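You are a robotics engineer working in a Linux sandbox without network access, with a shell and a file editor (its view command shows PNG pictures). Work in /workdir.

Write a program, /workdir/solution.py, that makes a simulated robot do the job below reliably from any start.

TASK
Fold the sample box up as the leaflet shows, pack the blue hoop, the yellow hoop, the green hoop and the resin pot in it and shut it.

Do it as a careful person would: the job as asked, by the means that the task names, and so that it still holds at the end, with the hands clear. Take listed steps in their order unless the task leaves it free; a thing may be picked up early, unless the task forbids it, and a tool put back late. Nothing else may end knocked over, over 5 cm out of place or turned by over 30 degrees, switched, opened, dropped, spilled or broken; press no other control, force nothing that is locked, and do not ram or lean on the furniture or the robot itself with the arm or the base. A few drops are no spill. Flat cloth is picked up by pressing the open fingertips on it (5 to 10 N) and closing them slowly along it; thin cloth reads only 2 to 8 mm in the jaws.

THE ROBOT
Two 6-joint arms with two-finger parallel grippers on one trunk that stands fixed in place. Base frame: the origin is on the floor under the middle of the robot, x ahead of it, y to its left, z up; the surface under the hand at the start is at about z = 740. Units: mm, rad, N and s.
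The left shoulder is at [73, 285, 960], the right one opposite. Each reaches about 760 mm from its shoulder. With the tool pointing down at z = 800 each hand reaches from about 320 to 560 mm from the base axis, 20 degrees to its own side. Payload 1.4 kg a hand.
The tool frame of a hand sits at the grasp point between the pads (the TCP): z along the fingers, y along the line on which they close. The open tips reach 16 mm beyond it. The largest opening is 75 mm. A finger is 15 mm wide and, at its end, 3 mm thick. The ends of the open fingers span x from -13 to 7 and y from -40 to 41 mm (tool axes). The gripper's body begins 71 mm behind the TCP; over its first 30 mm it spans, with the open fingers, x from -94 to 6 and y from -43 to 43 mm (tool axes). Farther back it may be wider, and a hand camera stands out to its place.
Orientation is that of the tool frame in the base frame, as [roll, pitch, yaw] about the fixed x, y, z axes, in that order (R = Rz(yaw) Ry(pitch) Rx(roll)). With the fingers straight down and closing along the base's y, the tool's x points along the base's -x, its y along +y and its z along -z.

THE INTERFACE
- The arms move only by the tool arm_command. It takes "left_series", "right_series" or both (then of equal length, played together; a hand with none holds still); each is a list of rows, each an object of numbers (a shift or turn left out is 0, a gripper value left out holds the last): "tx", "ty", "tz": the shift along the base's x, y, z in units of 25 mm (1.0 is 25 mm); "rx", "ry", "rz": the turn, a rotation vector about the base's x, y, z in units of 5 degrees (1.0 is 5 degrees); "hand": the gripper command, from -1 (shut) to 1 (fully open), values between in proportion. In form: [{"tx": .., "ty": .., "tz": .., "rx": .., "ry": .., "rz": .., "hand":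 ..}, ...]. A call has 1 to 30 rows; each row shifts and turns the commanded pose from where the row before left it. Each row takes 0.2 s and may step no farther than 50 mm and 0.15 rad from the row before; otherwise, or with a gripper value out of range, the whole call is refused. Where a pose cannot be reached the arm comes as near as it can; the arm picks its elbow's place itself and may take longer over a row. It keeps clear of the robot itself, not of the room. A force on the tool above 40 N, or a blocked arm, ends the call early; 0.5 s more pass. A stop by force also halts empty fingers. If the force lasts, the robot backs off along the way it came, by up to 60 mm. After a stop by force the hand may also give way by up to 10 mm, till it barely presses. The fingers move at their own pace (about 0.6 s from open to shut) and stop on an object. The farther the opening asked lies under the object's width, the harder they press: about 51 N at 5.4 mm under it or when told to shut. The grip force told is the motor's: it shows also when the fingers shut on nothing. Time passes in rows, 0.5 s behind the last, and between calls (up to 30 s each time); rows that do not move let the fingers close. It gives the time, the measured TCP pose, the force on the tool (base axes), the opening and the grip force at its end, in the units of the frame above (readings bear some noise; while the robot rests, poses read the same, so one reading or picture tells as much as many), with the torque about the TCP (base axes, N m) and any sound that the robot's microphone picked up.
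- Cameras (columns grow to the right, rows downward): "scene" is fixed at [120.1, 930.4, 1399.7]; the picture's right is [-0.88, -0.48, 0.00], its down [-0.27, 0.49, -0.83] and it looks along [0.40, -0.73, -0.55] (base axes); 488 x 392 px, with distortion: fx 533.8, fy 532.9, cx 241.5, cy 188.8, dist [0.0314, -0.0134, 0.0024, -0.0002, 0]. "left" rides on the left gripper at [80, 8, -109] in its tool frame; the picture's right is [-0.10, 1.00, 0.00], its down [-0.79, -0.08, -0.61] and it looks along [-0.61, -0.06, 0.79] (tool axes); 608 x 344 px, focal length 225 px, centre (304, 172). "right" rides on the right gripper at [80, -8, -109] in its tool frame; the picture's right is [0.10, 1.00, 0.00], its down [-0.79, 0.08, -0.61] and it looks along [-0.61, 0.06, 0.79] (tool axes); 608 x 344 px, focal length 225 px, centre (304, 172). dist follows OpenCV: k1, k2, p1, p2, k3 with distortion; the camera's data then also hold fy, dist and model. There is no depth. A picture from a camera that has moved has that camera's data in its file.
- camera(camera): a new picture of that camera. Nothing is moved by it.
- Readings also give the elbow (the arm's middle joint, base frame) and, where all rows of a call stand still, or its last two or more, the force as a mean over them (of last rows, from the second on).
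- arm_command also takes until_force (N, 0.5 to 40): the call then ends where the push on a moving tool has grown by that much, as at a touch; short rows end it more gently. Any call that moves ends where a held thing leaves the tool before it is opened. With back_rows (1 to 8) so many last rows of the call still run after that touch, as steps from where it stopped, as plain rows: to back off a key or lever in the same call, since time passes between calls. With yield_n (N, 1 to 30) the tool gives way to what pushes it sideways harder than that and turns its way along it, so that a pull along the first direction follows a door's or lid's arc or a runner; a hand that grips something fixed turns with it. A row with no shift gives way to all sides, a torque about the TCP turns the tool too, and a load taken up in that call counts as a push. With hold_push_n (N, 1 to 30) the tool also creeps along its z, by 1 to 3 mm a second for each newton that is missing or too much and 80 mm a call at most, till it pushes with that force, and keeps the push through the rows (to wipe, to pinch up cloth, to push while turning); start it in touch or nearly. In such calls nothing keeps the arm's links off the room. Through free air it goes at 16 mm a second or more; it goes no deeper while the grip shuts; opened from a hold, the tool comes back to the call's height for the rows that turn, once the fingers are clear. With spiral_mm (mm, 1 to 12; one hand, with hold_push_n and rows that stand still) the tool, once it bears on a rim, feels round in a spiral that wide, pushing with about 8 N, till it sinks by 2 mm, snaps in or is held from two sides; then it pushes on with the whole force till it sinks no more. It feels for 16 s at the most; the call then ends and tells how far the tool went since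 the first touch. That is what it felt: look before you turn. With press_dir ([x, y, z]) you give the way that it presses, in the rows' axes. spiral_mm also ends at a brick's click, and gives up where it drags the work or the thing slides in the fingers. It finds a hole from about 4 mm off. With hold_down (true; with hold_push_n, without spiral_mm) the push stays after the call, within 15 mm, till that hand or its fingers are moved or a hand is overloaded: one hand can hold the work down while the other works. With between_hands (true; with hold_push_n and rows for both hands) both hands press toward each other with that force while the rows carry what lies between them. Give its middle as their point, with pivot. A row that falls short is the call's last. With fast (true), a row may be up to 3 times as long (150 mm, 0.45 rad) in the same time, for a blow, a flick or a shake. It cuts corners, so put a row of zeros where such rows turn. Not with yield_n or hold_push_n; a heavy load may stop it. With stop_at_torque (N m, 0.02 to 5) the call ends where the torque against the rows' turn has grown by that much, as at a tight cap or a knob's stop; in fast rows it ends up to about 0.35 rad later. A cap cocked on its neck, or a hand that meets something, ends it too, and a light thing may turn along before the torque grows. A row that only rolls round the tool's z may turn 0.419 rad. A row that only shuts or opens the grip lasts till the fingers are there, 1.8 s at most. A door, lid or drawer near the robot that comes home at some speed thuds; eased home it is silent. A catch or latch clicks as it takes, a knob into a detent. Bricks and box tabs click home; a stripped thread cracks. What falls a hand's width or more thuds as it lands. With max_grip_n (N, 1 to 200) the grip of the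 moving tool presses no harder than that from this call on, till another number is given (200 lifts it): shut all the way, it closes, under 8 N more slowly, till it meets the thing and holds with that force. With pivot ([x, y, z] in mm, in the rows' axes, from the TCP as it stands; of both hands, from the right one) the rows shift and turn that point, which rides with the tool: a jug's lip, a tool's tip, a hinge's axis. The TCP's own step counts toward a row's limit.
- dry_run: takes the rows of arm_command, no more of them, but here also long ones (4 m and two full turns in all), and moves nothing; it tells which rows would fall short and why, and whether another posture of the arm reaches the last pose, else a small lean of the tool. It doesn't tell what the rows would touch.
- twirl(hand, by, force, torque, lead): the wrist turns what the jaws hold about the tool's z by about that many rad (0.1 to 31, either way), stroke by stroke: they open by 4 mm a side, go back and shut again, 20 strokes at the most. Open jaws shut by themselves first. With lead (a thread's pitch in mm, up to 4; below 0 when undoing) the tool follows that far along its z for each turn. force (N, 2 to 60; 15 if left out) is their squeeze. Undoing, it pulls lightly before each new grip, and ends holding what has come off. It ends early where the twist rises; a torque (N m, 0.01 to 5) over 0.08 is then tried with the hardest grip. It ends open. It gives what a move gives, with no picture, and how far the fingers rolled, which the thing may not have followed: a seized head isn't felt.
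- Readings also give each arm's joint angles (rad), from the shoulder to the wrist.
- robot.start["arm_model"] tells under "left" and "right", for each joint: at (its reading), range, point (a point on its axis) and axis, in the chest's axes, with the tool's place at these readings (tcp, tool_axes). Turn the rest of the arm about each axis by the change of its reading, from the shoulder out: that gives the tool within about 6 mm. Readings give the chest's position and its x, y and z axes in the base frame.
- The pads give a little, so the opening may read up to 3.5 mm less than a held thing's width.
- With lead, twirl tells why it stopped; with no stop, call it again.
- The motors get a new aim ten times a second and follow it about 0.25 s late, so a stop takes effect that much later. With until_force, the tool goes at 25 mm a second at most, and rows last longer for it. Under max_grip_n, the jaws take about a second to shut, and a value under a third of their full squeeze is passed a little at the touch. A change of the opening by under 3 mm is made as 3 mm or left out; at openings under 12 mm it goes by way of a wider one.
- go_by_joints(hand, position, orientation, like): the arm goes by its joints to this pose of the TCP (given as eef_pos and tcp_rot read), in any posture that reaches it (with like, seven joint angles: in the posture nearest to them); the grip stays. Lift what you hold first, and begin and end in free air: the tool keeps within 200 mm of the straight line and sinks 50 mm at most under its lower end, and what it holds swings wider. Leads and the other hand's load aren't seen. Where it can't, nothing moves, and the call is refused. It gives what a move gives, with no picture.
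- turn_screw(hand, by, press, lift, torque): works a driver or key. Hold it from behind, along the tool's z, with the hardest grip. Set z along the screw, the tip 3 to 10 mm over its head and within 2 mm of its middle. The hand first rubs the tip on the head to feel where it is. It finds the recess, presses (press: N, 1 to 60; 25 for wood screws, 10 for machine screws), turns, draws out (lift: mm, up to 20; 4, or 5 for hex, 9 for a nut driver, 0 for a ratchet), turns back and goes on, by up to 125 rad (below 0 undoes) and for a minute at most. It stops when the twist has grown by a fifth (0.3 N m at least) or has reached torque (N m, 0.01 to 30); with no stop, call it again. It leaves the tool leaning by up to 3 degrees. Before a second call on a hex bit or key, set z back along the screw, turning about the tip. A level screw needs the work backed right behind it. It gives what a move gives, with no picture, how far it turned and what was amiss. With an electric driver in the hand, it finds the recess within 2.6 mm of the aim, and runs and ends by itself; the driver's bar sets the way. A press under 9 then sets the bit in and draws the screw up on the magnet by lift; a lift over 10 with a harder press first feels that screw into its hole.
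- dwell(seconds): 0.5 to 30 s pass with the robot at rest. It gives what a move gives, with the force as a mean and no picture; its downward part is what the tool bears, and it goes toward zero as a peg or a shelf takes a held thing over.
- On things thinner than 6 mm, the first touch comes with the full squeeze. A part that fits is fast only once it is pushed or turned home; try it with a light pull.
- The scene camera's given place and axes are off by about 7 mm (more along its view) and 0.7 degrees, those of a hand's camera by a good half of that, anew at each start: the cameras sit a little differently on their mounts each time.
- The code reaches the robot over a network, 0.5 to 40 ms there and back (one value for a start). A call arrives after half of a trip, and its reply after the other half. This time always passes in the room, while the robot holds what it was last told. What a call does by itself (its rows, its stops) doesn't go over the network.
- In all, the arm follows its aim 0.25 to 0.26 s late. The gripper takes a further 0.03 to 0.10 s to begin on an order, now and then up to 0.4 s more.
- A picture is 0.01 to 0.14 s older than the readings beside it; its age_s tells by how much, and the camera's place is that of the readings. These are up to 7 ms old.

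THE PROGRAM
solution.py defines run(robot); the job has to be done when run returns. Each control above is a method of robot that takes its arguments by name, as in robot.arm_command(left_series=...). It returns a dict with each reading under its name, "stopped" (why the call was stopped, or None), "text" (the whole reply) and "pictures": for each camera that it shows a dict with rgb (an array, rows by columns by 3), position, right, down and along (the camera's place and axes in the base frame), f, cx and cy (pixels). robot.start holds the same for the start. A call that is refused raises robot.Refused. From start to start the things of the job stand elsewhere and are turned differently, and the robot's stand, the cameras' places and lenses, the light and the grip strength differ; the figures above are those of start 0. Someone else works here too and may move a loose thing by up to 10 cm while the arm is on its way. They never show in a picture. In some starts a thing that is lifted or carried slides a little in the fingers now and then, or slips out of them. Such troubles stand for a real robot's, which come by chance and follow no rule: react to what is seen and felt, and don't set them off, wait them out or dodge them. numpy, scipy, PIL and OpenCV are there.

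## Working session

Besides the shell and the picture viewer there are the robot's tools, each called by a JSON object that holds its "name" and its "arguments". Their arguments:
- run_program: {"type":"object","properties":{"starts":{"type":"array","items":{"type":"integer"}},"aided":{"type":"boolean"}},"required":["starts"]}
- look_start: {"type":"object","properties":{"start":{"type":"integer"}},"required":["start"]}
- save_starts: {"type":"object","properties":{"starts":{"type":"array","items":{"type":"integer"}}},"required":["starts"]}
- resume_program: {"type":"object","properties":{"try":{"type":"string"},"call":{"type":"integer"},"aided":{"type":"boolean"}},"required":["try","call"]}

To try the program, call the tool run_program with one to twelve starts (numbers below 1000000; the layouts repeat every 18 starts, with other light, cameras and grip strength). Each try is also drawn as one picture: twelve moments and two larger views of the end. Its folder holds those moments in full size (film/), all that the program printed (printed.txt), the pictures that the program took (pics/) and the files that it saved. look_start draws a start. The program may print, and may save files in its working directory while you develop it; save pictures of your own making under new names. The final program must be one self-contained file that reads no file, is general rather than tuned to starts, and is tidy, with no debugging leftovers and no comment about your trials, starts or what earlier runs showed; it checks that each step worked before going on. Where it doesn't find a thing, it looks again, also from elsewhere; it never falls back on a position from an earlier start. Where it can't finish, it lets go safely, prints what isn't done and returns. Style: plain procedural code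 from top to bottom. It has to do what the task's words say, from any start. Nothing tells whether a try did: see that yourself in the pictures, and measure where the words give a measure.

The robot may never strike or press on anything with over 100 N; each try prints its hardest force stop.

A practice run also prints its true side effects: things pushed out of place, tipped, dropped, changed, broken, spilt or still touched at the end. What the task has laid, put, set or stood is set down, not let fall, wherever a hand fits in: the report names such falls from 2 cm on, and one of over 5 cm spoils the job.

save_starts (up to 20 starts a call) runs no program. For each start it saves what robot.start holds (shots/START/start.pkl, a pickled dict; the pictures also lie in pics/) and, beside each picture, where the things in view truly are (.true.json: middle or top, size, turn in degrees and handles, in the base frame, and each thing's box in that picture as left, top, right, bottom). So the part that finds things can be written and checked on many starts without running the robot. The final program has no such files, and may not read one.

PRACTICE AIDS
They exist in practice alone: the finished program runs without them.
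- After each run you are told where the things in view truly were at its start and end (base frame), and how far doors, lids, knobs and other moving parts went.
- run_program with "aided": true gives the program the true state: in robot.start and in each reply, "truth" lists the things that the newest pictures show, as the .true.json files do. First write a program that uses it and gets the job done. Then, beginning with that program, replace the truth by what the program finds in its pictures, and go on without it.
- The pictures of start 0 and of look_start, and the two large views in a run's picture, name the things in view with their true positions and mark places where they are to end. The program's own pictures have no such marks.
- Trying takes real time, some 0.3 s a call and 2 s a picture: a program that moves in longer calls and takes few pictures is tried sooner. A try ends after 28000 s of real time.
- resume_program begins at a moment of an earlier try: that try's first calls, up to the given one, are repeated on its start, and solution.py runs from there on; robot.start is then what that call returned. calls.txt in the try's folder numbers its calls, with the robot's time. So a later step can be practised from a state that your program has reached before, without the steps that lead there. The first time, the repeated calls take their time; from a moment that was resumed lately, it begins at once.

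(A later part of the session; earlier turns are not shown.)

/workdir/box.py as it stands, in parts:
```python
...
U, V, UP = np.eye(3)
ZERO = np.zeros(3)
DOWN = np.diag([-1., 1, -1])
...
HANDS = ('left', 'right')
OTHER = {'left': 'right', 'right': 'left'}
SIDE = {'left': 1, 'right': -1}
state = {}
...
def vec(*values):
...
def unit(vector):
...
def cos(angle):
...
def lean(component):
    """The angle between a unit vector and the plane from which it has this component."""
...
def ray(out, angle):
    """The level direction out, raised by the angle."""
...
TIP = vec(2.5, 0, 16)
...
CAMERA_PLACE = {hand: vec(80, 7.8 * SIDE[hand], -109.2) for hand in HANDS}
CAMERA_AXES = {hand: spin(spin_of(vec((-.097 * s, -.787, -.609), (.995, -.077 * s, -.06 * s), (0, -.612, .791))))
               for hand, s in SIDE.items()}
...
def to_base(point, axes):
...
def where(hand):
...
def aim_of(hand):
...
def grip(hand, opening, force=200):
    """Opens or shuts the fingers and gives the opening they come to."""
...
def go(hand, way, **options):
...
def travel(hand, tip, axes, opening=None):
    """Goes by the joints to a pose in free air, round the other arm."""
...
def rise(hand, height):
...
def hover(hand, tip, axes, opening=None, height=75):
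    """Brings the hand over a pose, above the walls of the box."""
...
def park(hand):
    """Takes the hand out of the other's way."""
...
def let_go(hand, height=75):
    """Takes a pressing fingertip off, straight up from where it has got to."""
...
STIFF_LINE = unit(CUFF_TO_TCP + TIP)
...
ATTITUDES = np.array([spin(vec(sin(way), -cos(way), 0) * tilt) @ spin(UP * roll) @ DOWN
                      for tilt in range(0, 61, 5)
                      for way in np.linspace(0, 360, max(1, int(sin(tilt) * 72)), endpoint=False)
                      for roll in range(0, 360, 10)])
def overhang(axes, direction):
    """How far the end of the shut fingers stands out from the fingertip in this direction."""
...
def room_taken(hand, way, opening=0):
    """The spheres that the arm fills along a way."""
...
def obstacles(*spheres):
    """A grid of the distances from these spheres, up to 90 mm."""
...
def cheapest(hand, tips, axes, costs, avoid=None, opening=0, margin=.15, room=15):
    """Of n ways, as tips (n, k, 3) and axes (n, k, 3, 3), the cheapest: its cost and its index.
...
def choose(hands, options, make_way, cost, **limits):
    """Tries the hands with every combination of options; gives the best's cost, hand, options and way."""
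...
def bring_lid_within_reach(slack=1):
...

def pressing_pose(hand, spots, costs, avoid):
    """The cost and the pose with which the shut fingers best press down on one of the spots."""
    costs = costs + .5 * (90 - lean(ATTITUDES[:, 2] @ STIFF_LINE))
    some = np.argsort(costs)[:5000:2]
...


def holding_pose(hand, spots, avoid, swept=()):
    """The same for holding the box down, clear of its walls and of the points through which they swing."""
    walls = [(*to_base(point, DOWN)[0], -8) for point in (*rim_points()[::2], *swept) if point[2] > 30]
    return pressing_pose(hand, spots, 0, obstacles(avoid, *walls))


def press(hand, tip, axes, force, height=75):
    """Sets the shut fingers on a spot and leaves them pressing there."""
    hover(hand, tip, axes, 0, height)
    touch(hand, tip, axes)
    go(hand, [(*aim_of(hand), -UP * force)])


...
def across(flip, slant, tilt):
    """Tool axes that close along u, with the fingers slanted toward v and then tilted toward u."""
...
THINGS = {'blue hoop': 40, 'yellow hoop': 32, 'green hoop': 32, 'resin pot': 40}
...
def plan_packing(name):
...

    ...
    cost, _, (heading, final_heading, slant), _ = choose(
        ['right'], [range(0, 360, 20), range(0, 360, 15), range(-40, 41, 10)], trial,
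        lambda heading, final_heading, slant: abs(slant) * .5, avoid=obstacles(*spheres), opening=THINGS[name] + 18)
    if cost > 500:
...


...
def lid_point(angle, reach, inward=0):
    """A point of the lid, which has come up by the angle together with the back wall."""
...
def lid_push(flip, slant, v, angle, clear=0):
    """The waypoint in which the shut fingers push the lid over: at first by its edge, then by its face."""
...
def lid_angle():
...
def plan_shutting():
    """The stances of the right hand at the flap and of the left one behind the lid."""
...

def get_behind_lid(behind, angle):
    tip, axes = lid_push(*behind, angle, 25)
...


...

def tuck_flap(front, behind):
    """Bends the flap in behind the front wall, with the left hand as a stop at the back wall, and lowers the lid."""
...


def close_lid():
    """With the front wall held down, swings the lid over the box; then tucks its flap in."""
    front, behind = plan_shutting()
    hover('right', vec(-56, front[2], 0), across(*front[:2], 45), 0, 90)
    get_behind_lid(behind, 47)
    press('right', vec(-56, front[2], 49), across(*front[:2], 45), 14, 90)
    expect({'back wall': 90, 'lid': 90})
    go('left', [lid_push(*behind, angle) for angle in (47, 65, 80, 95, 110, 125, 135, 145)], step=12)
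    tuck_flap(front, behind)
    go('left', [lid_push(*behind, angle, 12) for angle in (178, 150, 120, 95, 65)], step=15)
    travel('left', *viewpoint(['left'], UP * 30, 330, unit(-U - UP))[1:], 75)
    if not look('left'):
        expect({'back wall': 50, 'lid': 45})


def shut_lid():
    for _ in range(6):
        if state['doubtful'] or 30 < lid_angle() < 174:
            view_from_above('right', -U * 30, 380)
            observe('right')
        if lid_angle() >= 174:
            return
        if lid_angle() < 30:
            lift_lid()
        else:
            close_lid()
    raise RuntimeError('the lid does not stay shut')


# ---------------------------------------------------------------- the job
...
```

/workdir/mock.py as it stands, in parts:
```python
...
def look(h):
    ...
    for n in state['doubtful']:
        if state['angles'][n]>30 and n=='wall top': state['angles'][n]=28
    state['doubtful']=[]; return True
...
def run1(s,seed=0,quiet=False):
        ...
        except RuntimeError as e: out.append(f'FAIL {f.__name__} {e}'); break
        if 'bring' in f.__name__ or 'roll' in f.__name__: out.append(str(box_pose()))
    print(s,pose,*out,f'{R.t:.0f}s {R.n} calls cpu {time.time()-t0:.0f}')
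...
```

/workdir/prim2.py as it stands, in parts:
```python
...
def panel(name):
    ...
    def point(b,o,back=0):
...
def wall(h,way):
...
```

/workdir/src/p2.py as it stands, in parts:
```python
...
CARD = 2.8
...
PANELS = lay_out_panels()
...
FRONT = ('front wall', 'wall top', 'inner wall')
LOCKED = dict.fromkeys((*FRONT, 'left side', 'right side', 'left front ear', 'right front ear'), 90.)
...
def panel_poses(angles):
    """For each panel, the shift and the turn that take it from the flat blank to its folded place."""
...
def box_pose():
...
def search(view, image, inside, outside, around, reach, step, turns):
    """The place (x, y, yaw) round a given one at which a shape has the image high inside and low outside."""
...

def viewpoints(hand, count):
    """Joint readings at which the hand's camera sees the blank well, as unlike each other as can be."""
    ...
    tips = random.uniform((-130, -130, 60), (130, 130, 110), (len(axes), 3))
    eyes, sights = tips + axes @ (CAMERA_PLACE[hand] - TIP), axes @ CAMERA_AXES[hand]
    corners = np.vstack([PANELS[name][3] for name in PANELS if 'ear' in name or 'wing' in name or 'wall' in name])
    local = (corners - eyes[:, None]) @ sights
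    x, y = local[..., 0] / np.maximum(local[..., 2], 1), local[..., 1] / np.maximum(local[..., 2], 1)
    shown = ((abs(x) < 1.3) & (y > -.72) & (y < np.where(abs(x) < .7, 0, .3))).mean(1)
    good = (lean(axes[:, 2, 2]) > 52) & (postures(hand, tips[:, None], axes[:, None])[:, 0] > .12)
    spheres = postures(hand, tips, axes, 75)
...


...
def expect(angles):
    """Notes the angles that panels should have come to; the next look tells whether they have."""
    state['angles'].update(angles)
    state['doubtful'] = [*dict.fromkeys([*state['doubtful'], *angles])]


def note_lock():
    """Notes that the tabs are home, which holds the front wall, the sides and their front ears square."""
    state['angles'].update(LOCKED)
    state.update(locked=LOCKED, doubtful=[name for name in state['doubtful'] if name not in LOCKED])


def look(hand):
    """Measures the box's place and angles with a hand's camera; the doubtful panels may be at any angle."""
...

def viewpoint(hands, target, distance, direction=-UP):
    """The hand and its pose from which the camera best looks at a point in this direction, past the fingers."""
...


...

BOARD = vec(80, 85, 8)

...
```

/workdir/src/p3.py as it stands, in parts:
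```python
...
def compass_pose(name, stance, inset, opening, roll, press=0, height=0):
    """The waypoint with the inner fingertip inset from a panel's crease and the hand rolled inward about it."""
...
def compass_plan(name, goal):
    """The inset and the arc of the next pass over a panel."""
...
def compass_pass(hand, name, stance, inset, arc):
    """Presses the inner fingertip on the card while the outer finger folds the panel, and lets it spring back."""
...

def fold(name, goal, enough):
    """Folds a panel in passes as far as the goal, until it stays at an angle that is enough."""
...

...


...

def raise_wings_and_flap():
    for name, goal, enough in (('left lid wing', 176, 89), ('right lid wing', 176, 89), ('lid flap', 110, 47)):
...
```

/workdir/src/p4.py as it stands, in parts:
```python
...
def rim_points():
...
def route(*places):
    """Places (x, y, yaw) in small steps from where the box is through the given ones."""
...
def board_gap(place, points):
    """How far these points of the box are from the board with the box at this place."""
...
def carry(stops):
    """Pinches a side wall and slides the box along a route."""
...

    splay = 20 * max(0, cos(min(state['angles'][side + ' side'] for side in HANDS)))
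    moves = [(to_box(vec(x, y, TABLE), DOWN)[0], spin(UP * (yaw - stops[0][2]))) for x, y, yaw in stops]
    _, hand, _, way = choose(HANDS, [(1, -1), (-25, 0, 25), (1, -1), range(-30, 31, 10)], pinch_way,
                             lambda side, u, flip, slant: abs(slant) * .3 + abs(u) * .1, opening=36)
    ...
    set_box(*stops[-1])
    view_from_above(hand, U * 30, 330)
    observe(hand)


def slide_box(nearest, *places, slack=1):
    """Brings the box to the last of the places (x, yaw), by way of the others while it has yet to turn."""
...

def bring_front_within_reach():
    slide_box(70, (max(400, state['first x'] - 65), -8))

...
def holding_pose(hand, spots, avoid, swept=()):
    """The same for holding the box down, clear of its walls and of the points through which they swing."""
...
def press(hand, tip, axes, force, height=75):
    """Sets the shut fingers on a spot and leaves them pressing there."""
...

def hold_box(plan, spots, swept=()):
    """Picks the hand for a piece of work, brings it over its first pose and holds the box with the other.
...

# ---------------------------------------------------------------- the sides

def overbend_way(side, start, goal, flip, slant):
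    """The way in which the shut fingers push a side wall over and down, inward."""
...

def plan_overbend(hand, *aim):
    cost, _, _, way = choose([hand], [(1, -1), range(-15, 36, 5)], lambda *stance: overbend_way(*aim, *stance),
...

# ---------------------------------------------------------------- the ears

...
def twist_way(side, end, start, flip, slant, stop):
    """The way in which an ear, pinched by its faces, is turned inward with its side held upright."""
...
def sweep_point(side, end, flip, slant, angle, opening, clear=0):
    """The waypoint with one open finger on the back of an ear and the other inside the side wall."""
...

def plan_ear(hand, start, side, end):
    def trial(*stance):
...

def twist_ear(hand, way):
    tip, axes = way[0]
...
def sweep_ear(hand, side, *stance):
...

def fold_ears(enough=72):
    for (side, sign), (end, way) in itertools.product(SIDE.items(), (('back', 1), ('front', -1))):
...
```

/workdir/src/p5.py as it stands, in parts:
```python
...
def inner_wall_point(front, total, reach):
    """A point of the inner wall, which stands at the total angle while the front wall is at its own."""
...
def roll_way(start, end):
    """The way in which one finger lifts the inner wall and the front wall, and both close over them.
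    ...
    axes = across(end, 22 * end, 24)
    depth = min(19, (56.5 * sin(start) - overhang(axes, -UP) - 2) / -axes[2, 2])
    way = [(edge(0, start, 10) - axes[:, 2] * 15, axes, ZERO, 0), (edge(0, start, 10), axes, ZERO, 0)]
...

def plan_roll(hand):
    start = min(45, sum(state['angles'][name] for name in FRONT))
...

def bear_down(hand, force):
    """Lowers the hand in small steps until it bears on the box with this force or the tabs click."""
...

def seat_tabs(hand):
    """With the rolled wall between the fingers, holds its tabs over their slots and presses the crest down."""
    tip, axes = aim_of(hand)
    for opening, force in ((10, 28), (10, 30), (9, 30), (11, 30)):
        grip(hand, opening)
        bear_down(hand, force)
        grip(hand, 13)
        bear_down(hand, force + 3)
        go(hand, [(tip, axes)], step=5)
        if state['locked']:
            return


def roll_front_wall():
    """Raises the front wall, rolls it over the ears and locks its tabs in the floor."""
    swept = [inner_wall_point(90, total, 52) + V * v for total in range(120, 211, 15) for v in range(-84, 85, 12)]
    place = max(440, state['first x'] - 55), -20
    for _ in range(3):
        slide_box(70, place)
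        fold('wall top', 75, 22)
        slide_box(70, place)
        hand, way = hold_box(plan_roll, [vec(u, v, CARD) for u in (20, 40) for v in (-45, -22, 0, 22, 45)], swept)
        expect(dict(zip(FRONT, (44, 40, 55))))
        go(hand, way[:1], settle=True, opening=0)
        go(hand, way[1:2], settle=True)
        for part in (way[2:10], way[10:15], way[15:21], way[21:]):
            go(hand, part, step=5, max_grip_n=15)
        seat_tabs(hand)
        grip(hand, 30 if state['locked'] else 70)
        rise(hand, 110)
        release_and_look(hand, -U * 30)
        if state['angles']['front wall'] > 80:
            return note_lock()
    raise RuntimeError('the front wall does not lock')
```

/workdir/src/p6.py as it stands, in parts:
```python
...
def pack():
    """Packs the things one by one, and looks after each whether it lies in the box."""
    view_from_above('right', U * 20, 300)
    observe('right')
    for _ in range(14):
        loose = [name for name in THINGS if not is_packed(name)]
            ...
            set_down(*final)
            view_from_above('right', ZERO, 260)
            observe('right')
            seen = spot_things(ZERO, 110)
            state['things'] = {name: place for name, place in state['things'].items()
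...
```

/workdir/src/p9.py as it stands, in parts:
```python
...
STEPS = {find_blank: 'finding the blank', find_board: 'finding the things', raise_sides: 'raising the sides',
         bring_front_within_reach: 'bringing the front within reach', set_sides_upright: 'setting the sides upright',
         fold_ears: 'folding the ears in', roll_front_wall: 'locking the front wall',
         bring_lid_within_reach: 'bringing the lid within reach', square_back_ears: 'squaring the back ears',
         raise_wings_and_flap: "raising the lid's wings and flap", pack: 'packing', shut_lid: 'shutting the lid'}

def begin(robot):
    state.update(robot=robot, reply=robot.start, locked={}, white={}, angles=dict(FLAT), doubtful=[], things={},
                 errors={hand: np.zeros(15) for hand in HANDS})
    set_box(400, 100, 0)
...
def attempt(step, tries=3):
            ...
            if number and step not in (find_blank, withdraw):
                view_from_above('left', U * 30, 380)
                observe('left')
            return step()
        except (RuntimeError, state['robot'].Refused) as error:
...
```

```bash
cd /workdir; python - <<'EOF'
import re
def sub(f,a,b,n=1):
    s=open(f).read(); assert s.count(a)==n,(f,a,s.count(a)); open(f,'w').write(s.replace(a,b))
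# ---- p2
f='src/p2.py'
sub(f,'''def viewpoints(hand, count):''','''def share_shown(hand, tips, axes, panels):
    """For poses of a hand, the share of these panels' corners that its camera shows past the fingers."""
    poses = panel_poses(state['angles'])
    corners = np.vstack([poses[name][0] + PANELS[name][3] @ poses[name][1].T for name in panels])
    local = (corners - (tips + axes @ (CAMERA_PLACE[hand] - TIP))[:, None]) @ (axes @ CAMERA_AXES[hand])
    x, y = (local[..., i] / np.maximum(local[..., 2], 1) for i in (0, 1))
    return ((abs(x) < 1.3) & (y > -.72) & (y < np.where(abs(x) < .7, 0, .3))).mean(1)


def viewpoints(hand, count):''')
sub(f,'''    eyes, sights = tips + axes @ (CAMERA_PLACE[hand] - TIP), axes @ CAMERA_AXES[hand]
    corners = np.vstack([PANELS[name][3] for name in PANELS if 'ear' in name or 'wing' in name or 'wall' in name])
    local = (corners - eyes[:, None]) @ sights
    x, y = local[..., 0] / np.maximum(local[..., 2], 1), local[..., 1] / np.maximum(local[..., 2], 1)
    shown = ((abs(x) < 1.3) & (y > -.72) & (y < np.where(abs(x) < .7, 0, .3))).mean(1)
''','''    shown = share_shown(hand, tips, axes, [name for name in PANELS if re.search('ear|wing|wall', name)])
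''')
sub(f,'''    state['doubtful'] = [*dict.fromkeys([*state['doubtful'], *angles])]
''','''    state.update(doubtful=[*dict.fromkeys([*state['doubtful'], *angles])], worked=list(angles))
''')
sub(f,'''    state.update(locked=LOCKED, doubtful=[name for name in state['doubtful'] if name not in LOCKED])''',
'''    state.update(locked=LOCKED, doubtful=[name for name in state['doubtful'] if name not in LOCKED], worked=[])''')
s=open(f).read(); a=s.index('def viewpoint(hands'); z=s.index('BOARD = vec')
s=s[:a]+'''def viewpoint(hand, target, distance, direction=-UP):
    """The pose from which a hand's camera best looks at a point in this direction and shows the doubtful panels."""
    sights = ATTITUDES @ CAMERA_AXES[hand] @ unit(vec(0, -.3, 1))
    tips = target - distance * sights - ATTITUDES @ (CAMERA_PLACE[hand] - TIP)
    costs = 90 - lean(sights @ direction) + 8 * np.linalg.norm(ATTITUDES - aim_of(hand)[1], axis=(1, 2))
    if state['doubtful']:
        costs -= 30 * share_shown(hand, tips, ATTITUDES, state['doubtful'])
    index = cheapest(hand, tips[:, None], ATTITUDES[:, None], costs, margin=.1)[1]
    return tips[index], ATTITUDES[index]


def view_from_above(hand, target, distance):
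    park(OTHER[hand])
    tip, axes = viewpoint(hand, target, distance)
    rise(hand, min(tip[2], 90))
    travel(hand, tip, axes, 75)


def observe(hand):
    """Looks at the box from where the hand is and, where that isn't enough, from elsewhere."""
    if look(hand):
        return
    state['doubtful'] = state['doubtful'] or state['worked']
    for target, distance in ((U * 20, 330), (U * 90, 400), (-U * 30, 400)):
        view_from_above(hand, target, distance)
        if look(hand):
            return
    raise RuntimeError('the box was lost from sight')


def inspect(hand, target, distance):
    view_from_above(hand, target, distance)
    observe(hand)


'''+s[z:]
open(f,'w').write(s)
# ---- p3
f='src/p3.py'
s=open(f).read(); a=s.index('def fold(name'); z=s.index('def raise_wings_and_flap')
s=s[:a]+'''def plan_fold(name):
    """The hand and the stance for a pass over a panel."""
    def trial(*stance):
        return [compass_pose(name, stance, *pose) for pose in
                ((7, 65, -2.5), (20, 55, 38), (45, 25, 38), (70, 55, 25, 0, 40), (7, 65, 0, 0, 72), (70, 75, 5, 0, 145))]

    offsets = (0,) if name == 'wall top' or 'wing' in name else (-30, 0, 30)
    return choose(HANDS, [(1, -1), range(-15, 36, 5), offsets], trial,
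                  lambda side, slant, offset: abs(slant - 14) * .4 + abs(offset) * .2, opening=70)[1:3]


def fold(name, goal, enough):
    """Folds a panel in passes as far as the goal, until it stays at an angle that is enough."""
    planned_at = np.full(3, np.inf)
    for _ in range(11):
        if state['angles'][name] >= enough and name not in state['doubtful']:
            return
        if np.linalg.norm(box_pose() - planned_at) > 30:
            (hand, stance), planned_at = plan_fold(name), box_pose()
        park(OTHER[hand])
        hover(hand, *compass_pose(name, stance, 70, 75, 5)[:2], 75, 150)
        observe(hand)
        if state['angles'][name] < enough:
            compass_pass(hand, name, stance, *compass_plan(name, goal))
    raise RuntimeError(f'the {name} does not stay up')


def raise_sides():
    """Raises the left side, draws the blank by it from the board if that is too near, and raises the right one."""
    fold('left side', 132, 58)
    gap = board_gap(box_pose(), vec(*[(u, -135, 0) for u in range(-40, 41, 10)]))
    if gap < 22 and state['angles']['right side'] < 30:
        carry(route(box_pose() + (0, 32 - gap, 0)))
    fold('right side', 132, 58)


'''+s[z:]
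open(f,'w').write(s)
# ---- p4
f='src/p4.py'
sub(f,'''    splay = 20 * max(0, cos(min(state['angles'][side + ' side'] for side in HANDS)))
''','''    raised = {sign: state['angles'][side + ' side'] for side, sign in SIDE.items() if state['angles'][side + ' side'] > 45}
    splay = 20 * max(0, cos(min(raised.values())))
''')
sub(f,"choose(HANDS, [(1, -1), (-25, 0, 25), (1, -1), range(-30, 31, 10)], pinch_way,","choose(HANDS, [raised, (-25, 0, 25), (1, -1), range(-30, 31, 10)], pinch_way,")
sub(f,'''    view_from_above(hand, U * 30, 330)
    observe(hand)
''','''    inspect(hand, U * 30, 330)
''')
sub(f,"slide_box(70, (max(400, state['first x'] - 65), -8))","slide_box(70, (max(388, state['first x'] - 85), -8))")
s=open(f).read(); a=s.index('def hold_box('); z=s.index('# ---------------------------------------------------------------- the sides')
s=s[:a]+'''def hold_box(hand, cost, poses, spots, swept=()):
    """Brings a hand over the first of the poses that it is to pass, and holds the box clear of them with the other."""
    first = (poses[0][0] * (1, 1, 0) + UP * 75, poses[0][1])
    spots = [spot for spot in spots if to_base(spot, DOWN)[0][0] > state['first x'] - 165]
    more, hold = holding_pose(OTHER[hand], spots, room_taken(hand, [first, *poses], 56), swept)
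    if cost + more > 1900:
        raise RuntimeError('the box is out of reach')
    park(OTHER[hand])
    hover(hand, *first, 50)
    press(OTHER[hand], *hold, 18)


def release_and_look(hand, target):
    let_go(OTHER[hand])
    inspect(hand, target, 290)


'''+s[z:]
a=s.index('def plan_overbend('); z=s.index('# ---------------------------------------------------------------- the ears')
s=s[:a]+'''def overbend(hand, goal):
    """Bends the hand's own side wall over as far as the goal, so that it springs back to upright."""
    side, start = SIDE[hand], state['angles'][hand + ' side']
    cost, _, _, way = choose([hand], [(1, -1), range(-15, 36, 5)],
                             lambda *stance: overbend_way(side, start, goal, *stance),
                             lambda flip, slant: abs(slant - 10) * .4)
    hold_box(hand, cost, way[::3], [vec(u, -side * v, CARD) for u in (-35, 0, 35) for v in (0, 25, 50)])
    expect({hand + ' side': 85, hand + ' front ear': -36, hand + ' back ear': -36})
    go(hand, way[:2], step=15, settle=True, opening=0)
    for part in (way[2:11], way[11:]):
        go(hand, part, step=5)
    if where(hand)[0][2] < way[-1][0][2] - 9:
        let_go(hand)
    else:
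        go(hand, [point[:2] for point in way[-2::-1]], step=9)
    release_and_look(hand, V * side * 40)


def set_sides_upright():
    bring_front_within_reach()
    for hand in HANDS:
        name = hand + ' side'
        for goal in (161, 163, 165):
            if state['angles'][name] < 78:
                fold(name, 132, 55)
                overbend(hand, goal)
        if state['angles'][name] < 78:
            raise RuntimeError(f'the {name} does not stay upright')


'''+s[z:]
a=s.index('def plan_ear('); z=s.index('def twist_ear(')
s=s[:a]+'''def plan_twist(hand, end, start):
    return choose([hand], [(start, start + 13), (1, -1), range(-20, 31, 5), (45, 60, 75, 90)],
                  lambda *options: twist_way(SIDE[hand], end, *options),
                  lambda first, flip, slant, stop: abs(slant) * .3 + (first - stop + 130) * .4, opening=56)


def plan_sweep(hand, end):
    def trial(*stance):
        way = [sweep_point(SIDE[hand], end, *stance, *step) for step in ((0, 56), (90, 56), (170, 12), (70, 44, -.1))]
        way.append((vec(way[2][0][0] * .7, SIDE[hand] * 58, 31), way[0][1]))
        return way + [(way[0][0] + UP * 45, way[0][1])]

    return choose([hand], [(1, -1), range(-10, 36, 5)], trial,
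                  lambda flip, slant: abs(slant - (24 if end < 0 else 10)) * .5, opening=56)


'''+s[z:]
a=s.index('def fold_ears(')
s=s[:a]+'''def fold_ear(hand, name):
    """Twists an ear inward, if it stands out, and then bends it so far over that it springs back to square."""
    side, end, twist = SIDE[hand], 1 if 'back' in name else -1, None
    cost, _, stance, poses = plan_sweep(hand, end)
    if state['angles'][name] <= 8:
        more, _, _, twist = plan_twist(hand, end, state['angles'][name])
        cost, poses = cost + more, [*twist[::2], *poses, (twist[-4][0] + UP * 55, twist[-4][1])]
    lengths = (0, 35) if state['locked'] else (0, 35, 93)
    hold_box(hand, cost, poses, [vec(-end * u, -side * v, CARD) for u in lengths for v in (-15, 20, 50)])
    expect({name: 86})
    if twist:
        twist_ear(hand, twist)
    sweep_ear(hand, side, end, *stance)
    release_and_look(hand, vec(end * 50, side * 30, 0))


def fold_ears():
    bring_front_within_reach(1.5)
    for hand, end in itertools.product(HANDS, ('back', 'front')):
        name = f'{hand} {end} ear'
        for _ in range(4):
            if state['angles'][name] < 72:
                fold_ear(hand, name)
        if state['angles'][name] < 72:
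            raise RuntimeError(f'the {name} does not stay folded')


def square_back_ears():
    """Folds a back ear again where it stands out so far that it would block the back wall."""
    expect({hand + ' back ear': 86 for hand in HANDS})
    inspect('left', U * 50, 290)
    for hand in HANDS * 2:
        if state['angles'][hand + ' back ear'] < 82.5:
            fold_ear(hand, hand + ' back ear')
'''
s=s.replace('''def bring_front_within_reach():
    slide_box(70, (max(388, state['first x'] - 85), -8))''','''def bring_front_within_reach(slack=1):
    slide_box(70, (max(388, state['first x'] - 85), -8), slack=slack)''')
open(f,'w').write(s)
# ---- p5
f='src/p5.py'
sub(f,"overhang(axes, -UP) - 2) / -axes[2, 2])","overhang(axes, -UP) - 4) / -axes[2, 2])")
s=open(f).read(); a=s.index('def plan_roll('); z=s.index('def bear_down(')
s=s[:a]+s[z:]
a=s.index('def seat_tabs(')
s=s[:a]+'''def seat_tabs(hand):
    """With the rolled wall between the fingers, holds its tabs over their slots and presses the crest down."""
    tip, axes = aim_of(hand)
    for opening in (10, 9, 9.5, 8.5) * 3:
        if grip(hand, opening) > 10.2:
            grip(hand, opening + 4)
            grip(hand, opening - .5)
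        bear_down(hand, 29)
        grip(hand, 13)
        bear_down(hand, 32)
        go(hand, [(tip, axes)], step=5)
        if state['locked']:
            return


def roll_front_wall():
    """Raises the front wall, rolls it over the ears and locks its tabs in the floor."""
    place = max(440, state['first x'] - 55), -20
    for _ in range(3):
        if state['locked']:
            return
        slide_box(70, place)
        fold('wall top', 75, 24)
        slide_box(70, place)
        start = min(45, sum(state['angles'][name] for name in FRONT))
        cost, _, _, way = choose(['left'], [(1, -1)], lambda end: roll_way(start, end), lambda end: 0, opening=50)
        swept = [inner_wall_point(90, total, 52) + V * v for total in range(120, 211, 15) for v in range(-84, 85, 12)]
        swept += [point - U * 6 for point in rim_points()[::2] if point[0] > 55]
        hold_box('left', cost, way[::2], [vec(u, v, CARD) for u in (8, 20, 32) for v in (-45, -22, 0, 22, 45)], swept)
        expect(dict(zip(FRONT, (44, 40, 55))))
        go('left', way[:1], settle=True, opening=0)
        go('left', way[1:2], step=5, until_force=5)
        for part in (way[2:10], way[10:15], way[15:21], way[21:]):
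            go('left', part, step=5, max_grip_n=15)
        seat_tabs('left')
        grip('left', 30 if state['locked'] else 70)
        rise('left', 110)
        release_and_look('left', -U * 30)
        if state['angles']['front wall'] > 80:
            return note_lock()
    raise RuntimeError('the front wall does not lock')
'''
open(f,'w').write(s)
# ---- p6
f='src/p6.py'
sub(f,'''    view_from_above('right', U * 20, 300)
    observe('right')
''','''    inspect('right', U * 20, 300)
''')
sub(f,'''            view_from_above('right', ZERO, 260)
            observe('right')
''','''            inspect('right', ZERO, 260)
''')
# ---- p9
f='src/p9.py'
sub(f,'''                view_from_above('left', U * 30, 380)
                observe('left')
''','''                inspect('left', U * 30, 380)
''')
sub(f,"doubtful=[], things={},\n                 errors=","doubtful=[], worked=[],\n                 things={}, errors=")
sub(f,'''         bring_front_within_reach: 'bringing the front within reach', set_sides_upright: 'setting the sides upright',
         fold_ears: 'folding the ears in', roll_front_wall: 'locking the front wall',
         bring_lid_within_reach: 'bringing the lid within reach', square_back_ears: 'squaring the back ears',
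         raise_wings_and_flap: "raising the lid's wings and flap", pack: 'packing', shut_lid: 'shutting the lid'}''','''         set_sides_upright: 'setting the sides upright', fold_ears: 'folding the ears in',
         roll_front_wall: 'locking the front wall', bring_lid_within_reach: 'bringing the lid within reach',
         square_back_ears: 'squaring the back ears', raise_wings_and_flap: "raising the lid's wings and flap",
         pack: 'packing', shut_lid: 'shutting the lid'}''')
EOF
sed -i 's/\binspect(/survey(/g' src/p*.py; grep -n "survey(" src/*.py | head -20
```

```text
src/p2.py:411:def survey(hand, target, distance):
src/p4.py:57:    survey(hand, U * 30, 330)
src/p4.py:118:    survey(hand, target, 290)
src/p4.py:268:    survey('left', U * 50, 290)
src/p6.py:128:    survey('right', U * 20, 300)
src/p6.py:139:            survey('right', ZERO, 260)
src/p9.py:27:                survey('left', U * 30, 380)
```

```bash
cd /workdir; python - <<'EOF'
def sub(f,a,b,n=1):
    s=open(f).read(); assert s.count(a)==n,(f,a,s.count(a)); open(f,'w').write(s.replace(a,b))
f='src/p4.py'
sub(f,"def hold_box(hand, cost, poses, spots, swept=()):","def hold_box(hand, poses, spots, swept=()):")
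sub(f,'''    more, hold = holding_pose(OTHER[hand], spots, room_taken(hand, [first, *poses], 56), swept)
    if cost + more > 1900:
        raise RuntimeError('the box is out of reach')
''','''    hold = holding_pose(OTHER[hand], spots, room_taken(hand, [first, *poses], 56), swept)
''')
s=open(f).read(); a=s.index('def pressing_pose('); z=s.index('def press(hand')
s=s[:a]+'''def holding_pose(hand, spots, avoid, swept=()):
    """The pose in which the shut fingers best press on one of the spots, clear of the walls and of where they swing."""
    walls = [(*to_base(point, DOWN)[0], -8) for point in (*rim_points()[::2], *swept) if point[2] > 30]
    costs = .5 * (90 - lean(ATTITUDES[:, 2] @ STIFF_LINE))
    some = np.argsort(costs)[:5000:2]
    tips, axes = np.repeat(spots, len(some), 0), np.tile(ATTITUDES[some], (len(spots), 1, 1))
    index = cheapest(hand, tips[:, None] + vec(ZERO, UP * 30), axes[:, None], np.tile(costs[some], len(spots)),
                     obstacles(avoid, *walls), margin=.2, room=36)[1]
    return tips[index] + UP * overhang(axes[index], -UP), axes[index]


'''+s[z:]
open(f,'w').write(s)
sub(f,'''    cost, _, _, way = choose([hand], [(1, -1), range(-15, 36, 5)],
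                             lambda *stance: overbend_way(side, start, goal, *stance),
                             lambda flip, slant: abs(slant - 10) * .4)
    hold_box(hand, cost, way[::3],''','''    way = choose([hand], [(1, -1), range(-15, 36, 5)], lambda *stance: overbend_way(side, start, goal, *stance),
                 lambda flip, slant: abs(slant - 10) * .4)[3]
    hold_box(hand, way[::3],''')
sub(f,"lambda first, flip, slant, stop: abs(slant) * .3 + (first - stop + 130) * .4, opening=56)","lambda first, flip, slant, stop: abs(slant) * .3 + (first - stop + 130) * .4, opening=56)[3]")
sub(f,"(24 if end < 0 else 10)) * .5, opening=56)","(24 if end < 0 else 10)) * .5, opening=56)[2:]")
sub(f,'''    cost, _, stance, poses = plan_sweep(hand, end)''','''    stance, poses = plan_sweep(hand, end)''')
sub(f,'''        more, _, _, twist = plan_twist(hand, end, state['angles'][name])
        cost, poses = cost + more, [*twist[::2], *poses, (twist[-4][0] + UP * 55, twist[-4][1])]''','''        twist = plan_twist(hand, end, state['angles'][name])
        poses = [*twist[::2], *poses, (twist[-4][0] + UP * 55, twist[-4][1])]''')
sub(f,"hold_box(hand, cost, poses,","hold_box(hand, poses,")
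f='src/p5.py'
sub(f,"cost, _, _, way = choose(['left'], [(1, -1)], lambda end: roll_way(start, end), lambda end: 0, opening=50)","way = choose(['left'], [(1, -1)], lambda end: roll_way(start, end), lambda end: 0, opening=50)[3]")
sub(f,"hold_box('left', cost, way[::2],","hold_box('left', way[::2],")
sub('src/p6.py',"range(-40, 41, 10)], trial","range(-50, 51, 10)], trial")
f='src/p7.py'
s=open(f).read(); a=s.index('def get_behind_lid('); z=s.index('def tuck_flap(')
s=s[:a]+'''def get_behind_lid(behind):
    tip, axes = lid_push(*behind, 12, 25)
    travel('left', vec(tip[0] + 20, tip[1], 150), axes, 0)
    go('left', [(tip, axes)], settle=True)


def swing_lid(behind, *stages):
    """Pushes the lid through these angles, as long as the right hand still holds the box."""
    for angles in stages:
        go('left', [lid_push(*behind, angle) for angle in angles], step=12)
        if state['reply']['right_wrist_force'][2] < 5:
            raise RuntimeError('the box slipped from under the hand')


def lift_by_flap(way):
    tip, axes = way[0]
    go('left', [(tip - axes[:, 2] * 45, axes), (tip, axes)], step=15, settle=True)
    grip('left', 0, 10)
    go('left', way[1:] + way[4:1:-1], step=15)
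    tip, axes = aim_of('left')
    go('left', [(tip, axes, ZERO, 30), (tip, axes), (tip - axes[:, 2] * 50, axes)], max_grip_n=200)


def lift_lid():
    """With the floor held down, lifts the flat lid by its flap and bends it up from behind."""
    behind = plan_shutting()[1]
    swing = [lid_push(*behind, angle) for angle in (12, 30, 47, 65, 80, 95, 110)]
    way = choose(['left'], [(1, -1), range(-20, 21, 10), (60, 70, 80)], lifting_way,
                 lambda flip, slant, top: abs(slant) * .3 + 80 - top, opening=30)[3]
    things = [(*to_base(place + UP * 10, DOWN)[0], THINGS[name] / 2 - 15) for name, place in state['things'].items()]
    hold = holding_pose('right', [vec(u, v, CARD) for u in (-25, -10, 5) for v in (-8, 8)],
                        np.vstack([room_taken('left', way + swing, 30), *things]),
                        [lid_point(110, 128) + ray(U, 166) * 39 + V * v for v in range(-75, 76, 15)])
    flat = lid_angle() < 13
    hover('left', way[0][0] - way[0][1][:, 2] * 50, way[0][1], 30, 90 if flat else 170)
    press('right', *hold, 14, 90)
    look('left')
    expect({'back wall': 38, 'lid': 3})
    if flat:
        lift_by_flap(way)
    get_behind_lid(behind)
    swing_lid(behind, (12, 30, 47), (65, 80, 95, 110))
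    go('left', swing[-2:2:-1] + [lid_push(*behind, 47, 45)], step=12)
    let_go('right', 90)


'''+s[z:]
a=s.index('def close_lid(')
s=s[:a]+'''def close_lid():
    """With the front wall held down, swings the lid over the box; then tucks its flap in."""
    front, behind = plan_shutting()
    get_behind_lid(behind)
    press('right', vec(-56, front[2], 49), across(*front[:2], 45), 14, 90)
    expect({'back wall': 50, 'lid': 30})
    swing_lid(behind, (12, 30, 47), (65, 80, 95))
    go('left', [lid_push(*behind, angle) for angle in (110, 125, 135, 145)], step=12)
    tuck_flap(front, behind)
    go('left', [lid_push(*behind, angle, 12) for angle in (178, 150, 120, 95, 65)], step=15)
    expect({'back wall': 90, 'lid': 90})
    travel('left', *viewpoint('left', UP * 30, 330, unit(-U - UP)), 75)
    if not look('left'):
        expect({'back wall': 50, 'lid': 45})


def shut_lid():
    for _ in range(7):
        if state['doubtful']:
            survey('left', U * 90 + UP * 40, 380)
        if lid_angle() >= 174:
            return
        bring_lid_within_reach(2.5)
        if state['angles']['back wall'] < 20 and lid_angle() < 60:
            lift_lid()
        else:
            close_lid()
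    raise RuntimeError('the lid does not stay shut')
'''
open(f,'w').write(s)
EOF
./build.sh; grep -n "pressing_pose\|plan_ear\|plan_roll\|plan_overbend" box.py hooks.py mock.py; sed -i "s/if 'bring' in f.__name__ or 'roll' in f.__name__/if 'bring' in f.__name__ or 'roll' in f.__name__ or 'ears' in f.__name__/; s/        if state\['angles'\]\[n\]>30 and n=='wall top'/        if 'back ear' in n and len(state['doubtful'])==2 and W['noise']: state['angles'][n]=78\n        if state['angles'][n]>30 and n=='wall top'/" mock.py; (python mock.py 1 0 2 4 6 8 10 12 14 16 > m1.txt 2>&1 & python mock.py 1 1 3 5 7 9 11 13 15 17 > m2.txt 2>&1; wait); cat m1.txt m2.txt | cut -c1-170
```

```text
0 [375.  17.  10.] [383.  79.  -9.] [450.  74. -16.] [367. -13.  88.] [367. -13.  88.] 1065s 551 calls cpu 9
     fold_ears:rise<park<view_from_above joint 0.02 arms 4/4 body 70
     fold_ears:travel<park<view_from_above joint 0.06 arms 10/10 body 70
     square_back_:sweep_ear<fold_ear<square_back_ears joint 0.05 arms -10/-10 body 22
     square_back_:let_go<release_and_look<fold_ear joint 0.44 arms -7/-7 body 43
2 [311. 146.  -2.] [394.  85. -10.] [444.  73. -24.] [368.  63.  89.] [368.  63.  89.] 1066s 553 calls cpu 10
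     square_back_:sweep_ear<fold_ear<square_back_ears joint 0.05 arms 6/6 body 33
     square_back_:let_go<release_and_look<fold_ear joint 0.31 arms 9/9 body 53
4 [332.  39.  -5.] [389.  77. -10.] [437.  63. -21.] [363. -18.  90.] [363. -18.  90.] 1039s 539 calls cpu 9
     square_back_:travel<hover<press joint 0.38 arms 24/-3 body 70
     square_back_:sweep_ear<fold_ear<square_back_ears joint 0.05 arms -3/-3 body 10
     square_back_:let_go<release_and_look<fold_ear joint 0.45 arms -1/-1 body 36
6 [258. 192.   4.] [396. 105.  -8.] [430.  92. -20.] [375.  62.  93.] [375.  62.  93.] 1047s 553 calls cpu 13
     square_back_:travel<hover<press joint 0.33 arms 11/-6 body 9
     square_back_:press<hold_box<fold_ear joint 0.34 arms 44/44 body -21
     square_back_:sweep_ear<fold_ear<square_back_ears joint 0.05 arms -7/-7 body 20
     square_back_:let_go<release_and_look<fold_ear joint 0.34 arms -6/-6 body -16
8 [473. 239.   0.] [397. 127. -10.] [443. 169. -23.] [402.   4.  88.] [402.   4.  88.] 1051s 546 calls cpu 11
     square_back_:sweep_ear<fold_ear<square_back_ears joint 0.05 arms -18/-18 body 70
     square_back_:let_go<release_and_look<fold_ear joint 0.36 arms -16/-16 body 70
10 [343. 108.  -3.] [395.  66.  -7.] [440.  79. -19.] [374.  13.  93.] [374.  13.  93.] 1051s 553 calls cpu 11
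     square_back_:travel<park<view_from_above joint 0.19 arms 4/4 body 70
     square_back_:travel<hover<press joint 0.36 arms -6/-22 body 70
     square_back_:touch<press<hold_box joint 0.36 arms 5/5 body 70
     square_back_:sweep_ear<fold_ear<square_back_ears joint 0.05 arms -7/-7 body 28
     square_back_:let_go<release_and_look<fold_ear joint 0.37 arms -4/-4 body 60
12 [316. 181.  13.] [380. 101. -10.] [444.  71. -19.] [363.  63.  91.] [363.  63.  91.] 1056s 553 calls cpu 10
     square_back_:sweep_ear<fold_ear<square_back_ears joint 0.05 arms -1/-1 body 11
     square_back_:let_go<release_and_look<fold_ear joint 0.35 arms 0/0 body 60
14 [459.  78.  -2.] [378.  60.  -6.] [435.  71. -21.] [375.   9.  87.] [375.   9.  87.] 1047s 552 calls cpu 10
     square_back_:sweep_ear<fold_ear<square_back_ears joint 0.05 arms -1/-1 body 21
     square_back_:let_go<release_and_look<fold_ear joint 0.51 arms 2/2 body 46
16 [495. 138.   9.] [414.  69.  -9.] [437.  73. -21.] [417.  10.  92.] [417.  10.  92.] 1040s 546 calls cpu 11
     square_back_:travel<hover<press joint 0.35 arms 13/13 body 70
     square_back_:sweep_ear<fold_ear<square_back_ears joint 0.05 arms -8/-8 body 57
     square_back_:let_go<release_and_look<fold_ear joint 0.36 arms -6/-6 body 67
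1 [420. 187.  -6.] [388. 108.  -7.] [442. 112. -23.] [359.  44.  88.] [359.  44.  88.] 1034s 539 calls cpu 9
     square_back_:sweep_ear<fold_ear<square_back_ears joint 0.05 arms -5/-5 body 8
     square_back_:let_go<release_and_look<fold_ear joint 0.23 arms -3/-3 body 31
3 [456. 174.  13.] [391. 126.  -6.] [448. 126. -21.] [366.  51.  90.] [366.  51.  90.] 1048s 545 calls cpu 10
     square_back_:sweep_ear<fold_ear<square_back_ears joint 0.05 arms -5/-5 body 19
     square_back_:let_go<release_and_look<fold_ear joint 0.31 arms -4/-4 body 49
5 [360. 105. -37.] [385.  73. -10.] [446.  67. -25.] [358.  20.  91.] [358.  20.  91.] 1026s 538 calls cpu 10
     square_back_:travel<hover<press joint 0.41 arms 2/-1 body 70
     square_back_:sweep_ear<fold_ear<square_back_ears joint 0.05 arms -6/-6 body 21
     square_back_:let_go<release_and_look<fold_ear joint 0.43 arms -5/-5 body 46
7 [411. 194.  15.] [398.  74. -10.] [438.  71. -22.] [360.  20.  89.] [360.  20.  89.] 1052s 547 calls cpu 12
     square_back_:travel<park<view_from_above joint 0.27 arms 10/-3 body 70
     square_back_:travel<hover<press joint 0.32 arms 11/7 body 61
     square_back_:sweep_ear<fold_ear<square_back_ears joint 0.05 arms -14/-14 body 22
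     square_back_:let_go<release_and_look<fold_ear joint 0.32 arms -11/-11 body 20
9 [417. 118.  -6.] [384. 105.  -6.] [443. 121. -19.] [370.  27.  91.] [370.  27.  91.] 1045s 547 calls cpu 11
     square_back_:travel<hover<press joint 0.40 arms 15/12 body 70
     square_back_:sweep_ear<fold_ear<square_back_ears joint 0.05 arms -6/-6 body 20
     square_back_:let_go<release_and_look<fold_ear joint 0.47 arms -5/-5 body 52
11 [323.  63.  14.] [380.  68.  -8.] [449.  63. -16.] [366. -25.  88.] [366. -25.  88.] 1038s 540 calls cpu 10
     raise_sides:compass_pass<fold<raise_sides joint 0.38 arms 99/99 body 1
     square_back_:travel<hover<press joint 0.34 arms 8/-8 body 70
     square_back_:sweep_ear<fold_ear<square_back_ears joint 0.05 arms -15/-15 body 12
     square_back_:let_go<release_and_look<fold_ear joint 0.43 arms -13/-13 body 37
13 [451. 137.   7.] [385. 128.  -9.] [438. 116. -19.] [371. 106.  92.] [371. 106.  92.] 1052s 544 calls cpu 10
     roll_front_w:roll_front_wall joint 0.12 arms 70/59 body 2
     square_back_:sweep_ear<fold_ear<square_back_ears joint 0.05 arms 11/11 body 3
     square_back_:let_go<release_and_look<fold_ear joint 0.28 arms 13/13 body 27
15 [352.  97.   7.] [392.  64.  -8.] [440.  64. -20.] [372.  39.  87.] [372.  39.  87.] 1064s 554 calls cpu 10
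     square_back_:travel<hover<press joint 0.25 arms 31/-3 body 70
     square_back_:sweep_ear<fold_ear<square_back_ears joint 0.05 arms 2/2 body 27
     square_back_:let_go<release_and_look<fold_ear joint 0.31 arms 5/5 body 52
17 [396.  63.  12.] [395.  79.  -9.] [452.  59. -19.] [361. -23.  91.] [361. -23.  91.] 1015s 537 calls cpu 11
     square_back_:travel<hover<press joint 0.37 arms 5/5 body 67
     square_back_:sweep_ear<fold_ear<square_back_ears joint 0.05 arms -12/-12 body 12
     square_back_:let_go<release_and_look<fold_ear joint 0.47 arms -10/-10 body 38
```

```bash
cd /workdir; ls; cat build.sh mk.sh; wc -l src/*.py
```

```text
__pycache__
box.py
box_used.py
build.sh
cal0.pkl
cal14.pkl
dev.py
ears.py
edge_chain.pkl
feas.py
fits.pkl
half.txt
hooks.py
kin.py
lg.sh
lgs.sh
lib.py
log.txt
m1.txt
m2.txt
mk.sh
mock.py
o1.py
o2.py
o3.py
o4.py
o5.py
o6.py
o7.py
o8.py
offline.py
old
pics
prim.py
prim2.py
ps.py
runs
sheet.py
shots
show.py
sm.py
snap.py
sol_keep.py
solution.py
src
start0
t1.py
t10.py
t11.py
t12.py
t13.py
t14.py
t15.py
t16.py
t17.py
t2.py
t3.py
t4.py
t5.py
t6.py
t7.py
t8.py
t9.py
t_a.py
t_b.py
t_j.py
v
vis.py
#!/bin/sh
cd /workdir && cat src/p*.py > box.py && python3 -c "import box"
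#!/bin/bash
# solution.py = box.py + inlined dev logger (self-contained)
cd /workdir && ./build.sh && python - <<'P'
h=open('hooks.py').read().replace('import box as b\n','').replace("; shutil.copy('/workdir/box.py','box_used.py')",'')
h=h[:h.index('def which')]+h[h.index('_spot=b.spot_things'):]
h=h.replace("    if saved:\n        st,H['n'],H['G'],t=pickle.load(open('/workdir/runs/'+saved+'.pkl','rb')); b.state.update(st); H['truth']={**t,**H['truth']}\n","")
open('solution.py','w').write(open('box.py').read()+'''

class _G:
    def __getattr__(s, k): return globals()[k]
    def __setattr__(s, k, v): globals()[k] = v
_ns = {'b': _G()}
exec(%r, _ns)
def run(robot):
    _ns['start'](robot)
    _ns['rest']()
'''%h)
P
python -c "import ast;ast.parse(open('solution.py').read())"
  508 src/p1.py
  435 src/p2.py
  132 src/p3.py
  263 src/p4.py
   95 src/p5.py
  143 src/p6.py
  148 src/p7.py
   43 src/p9.py
 1767 total
```

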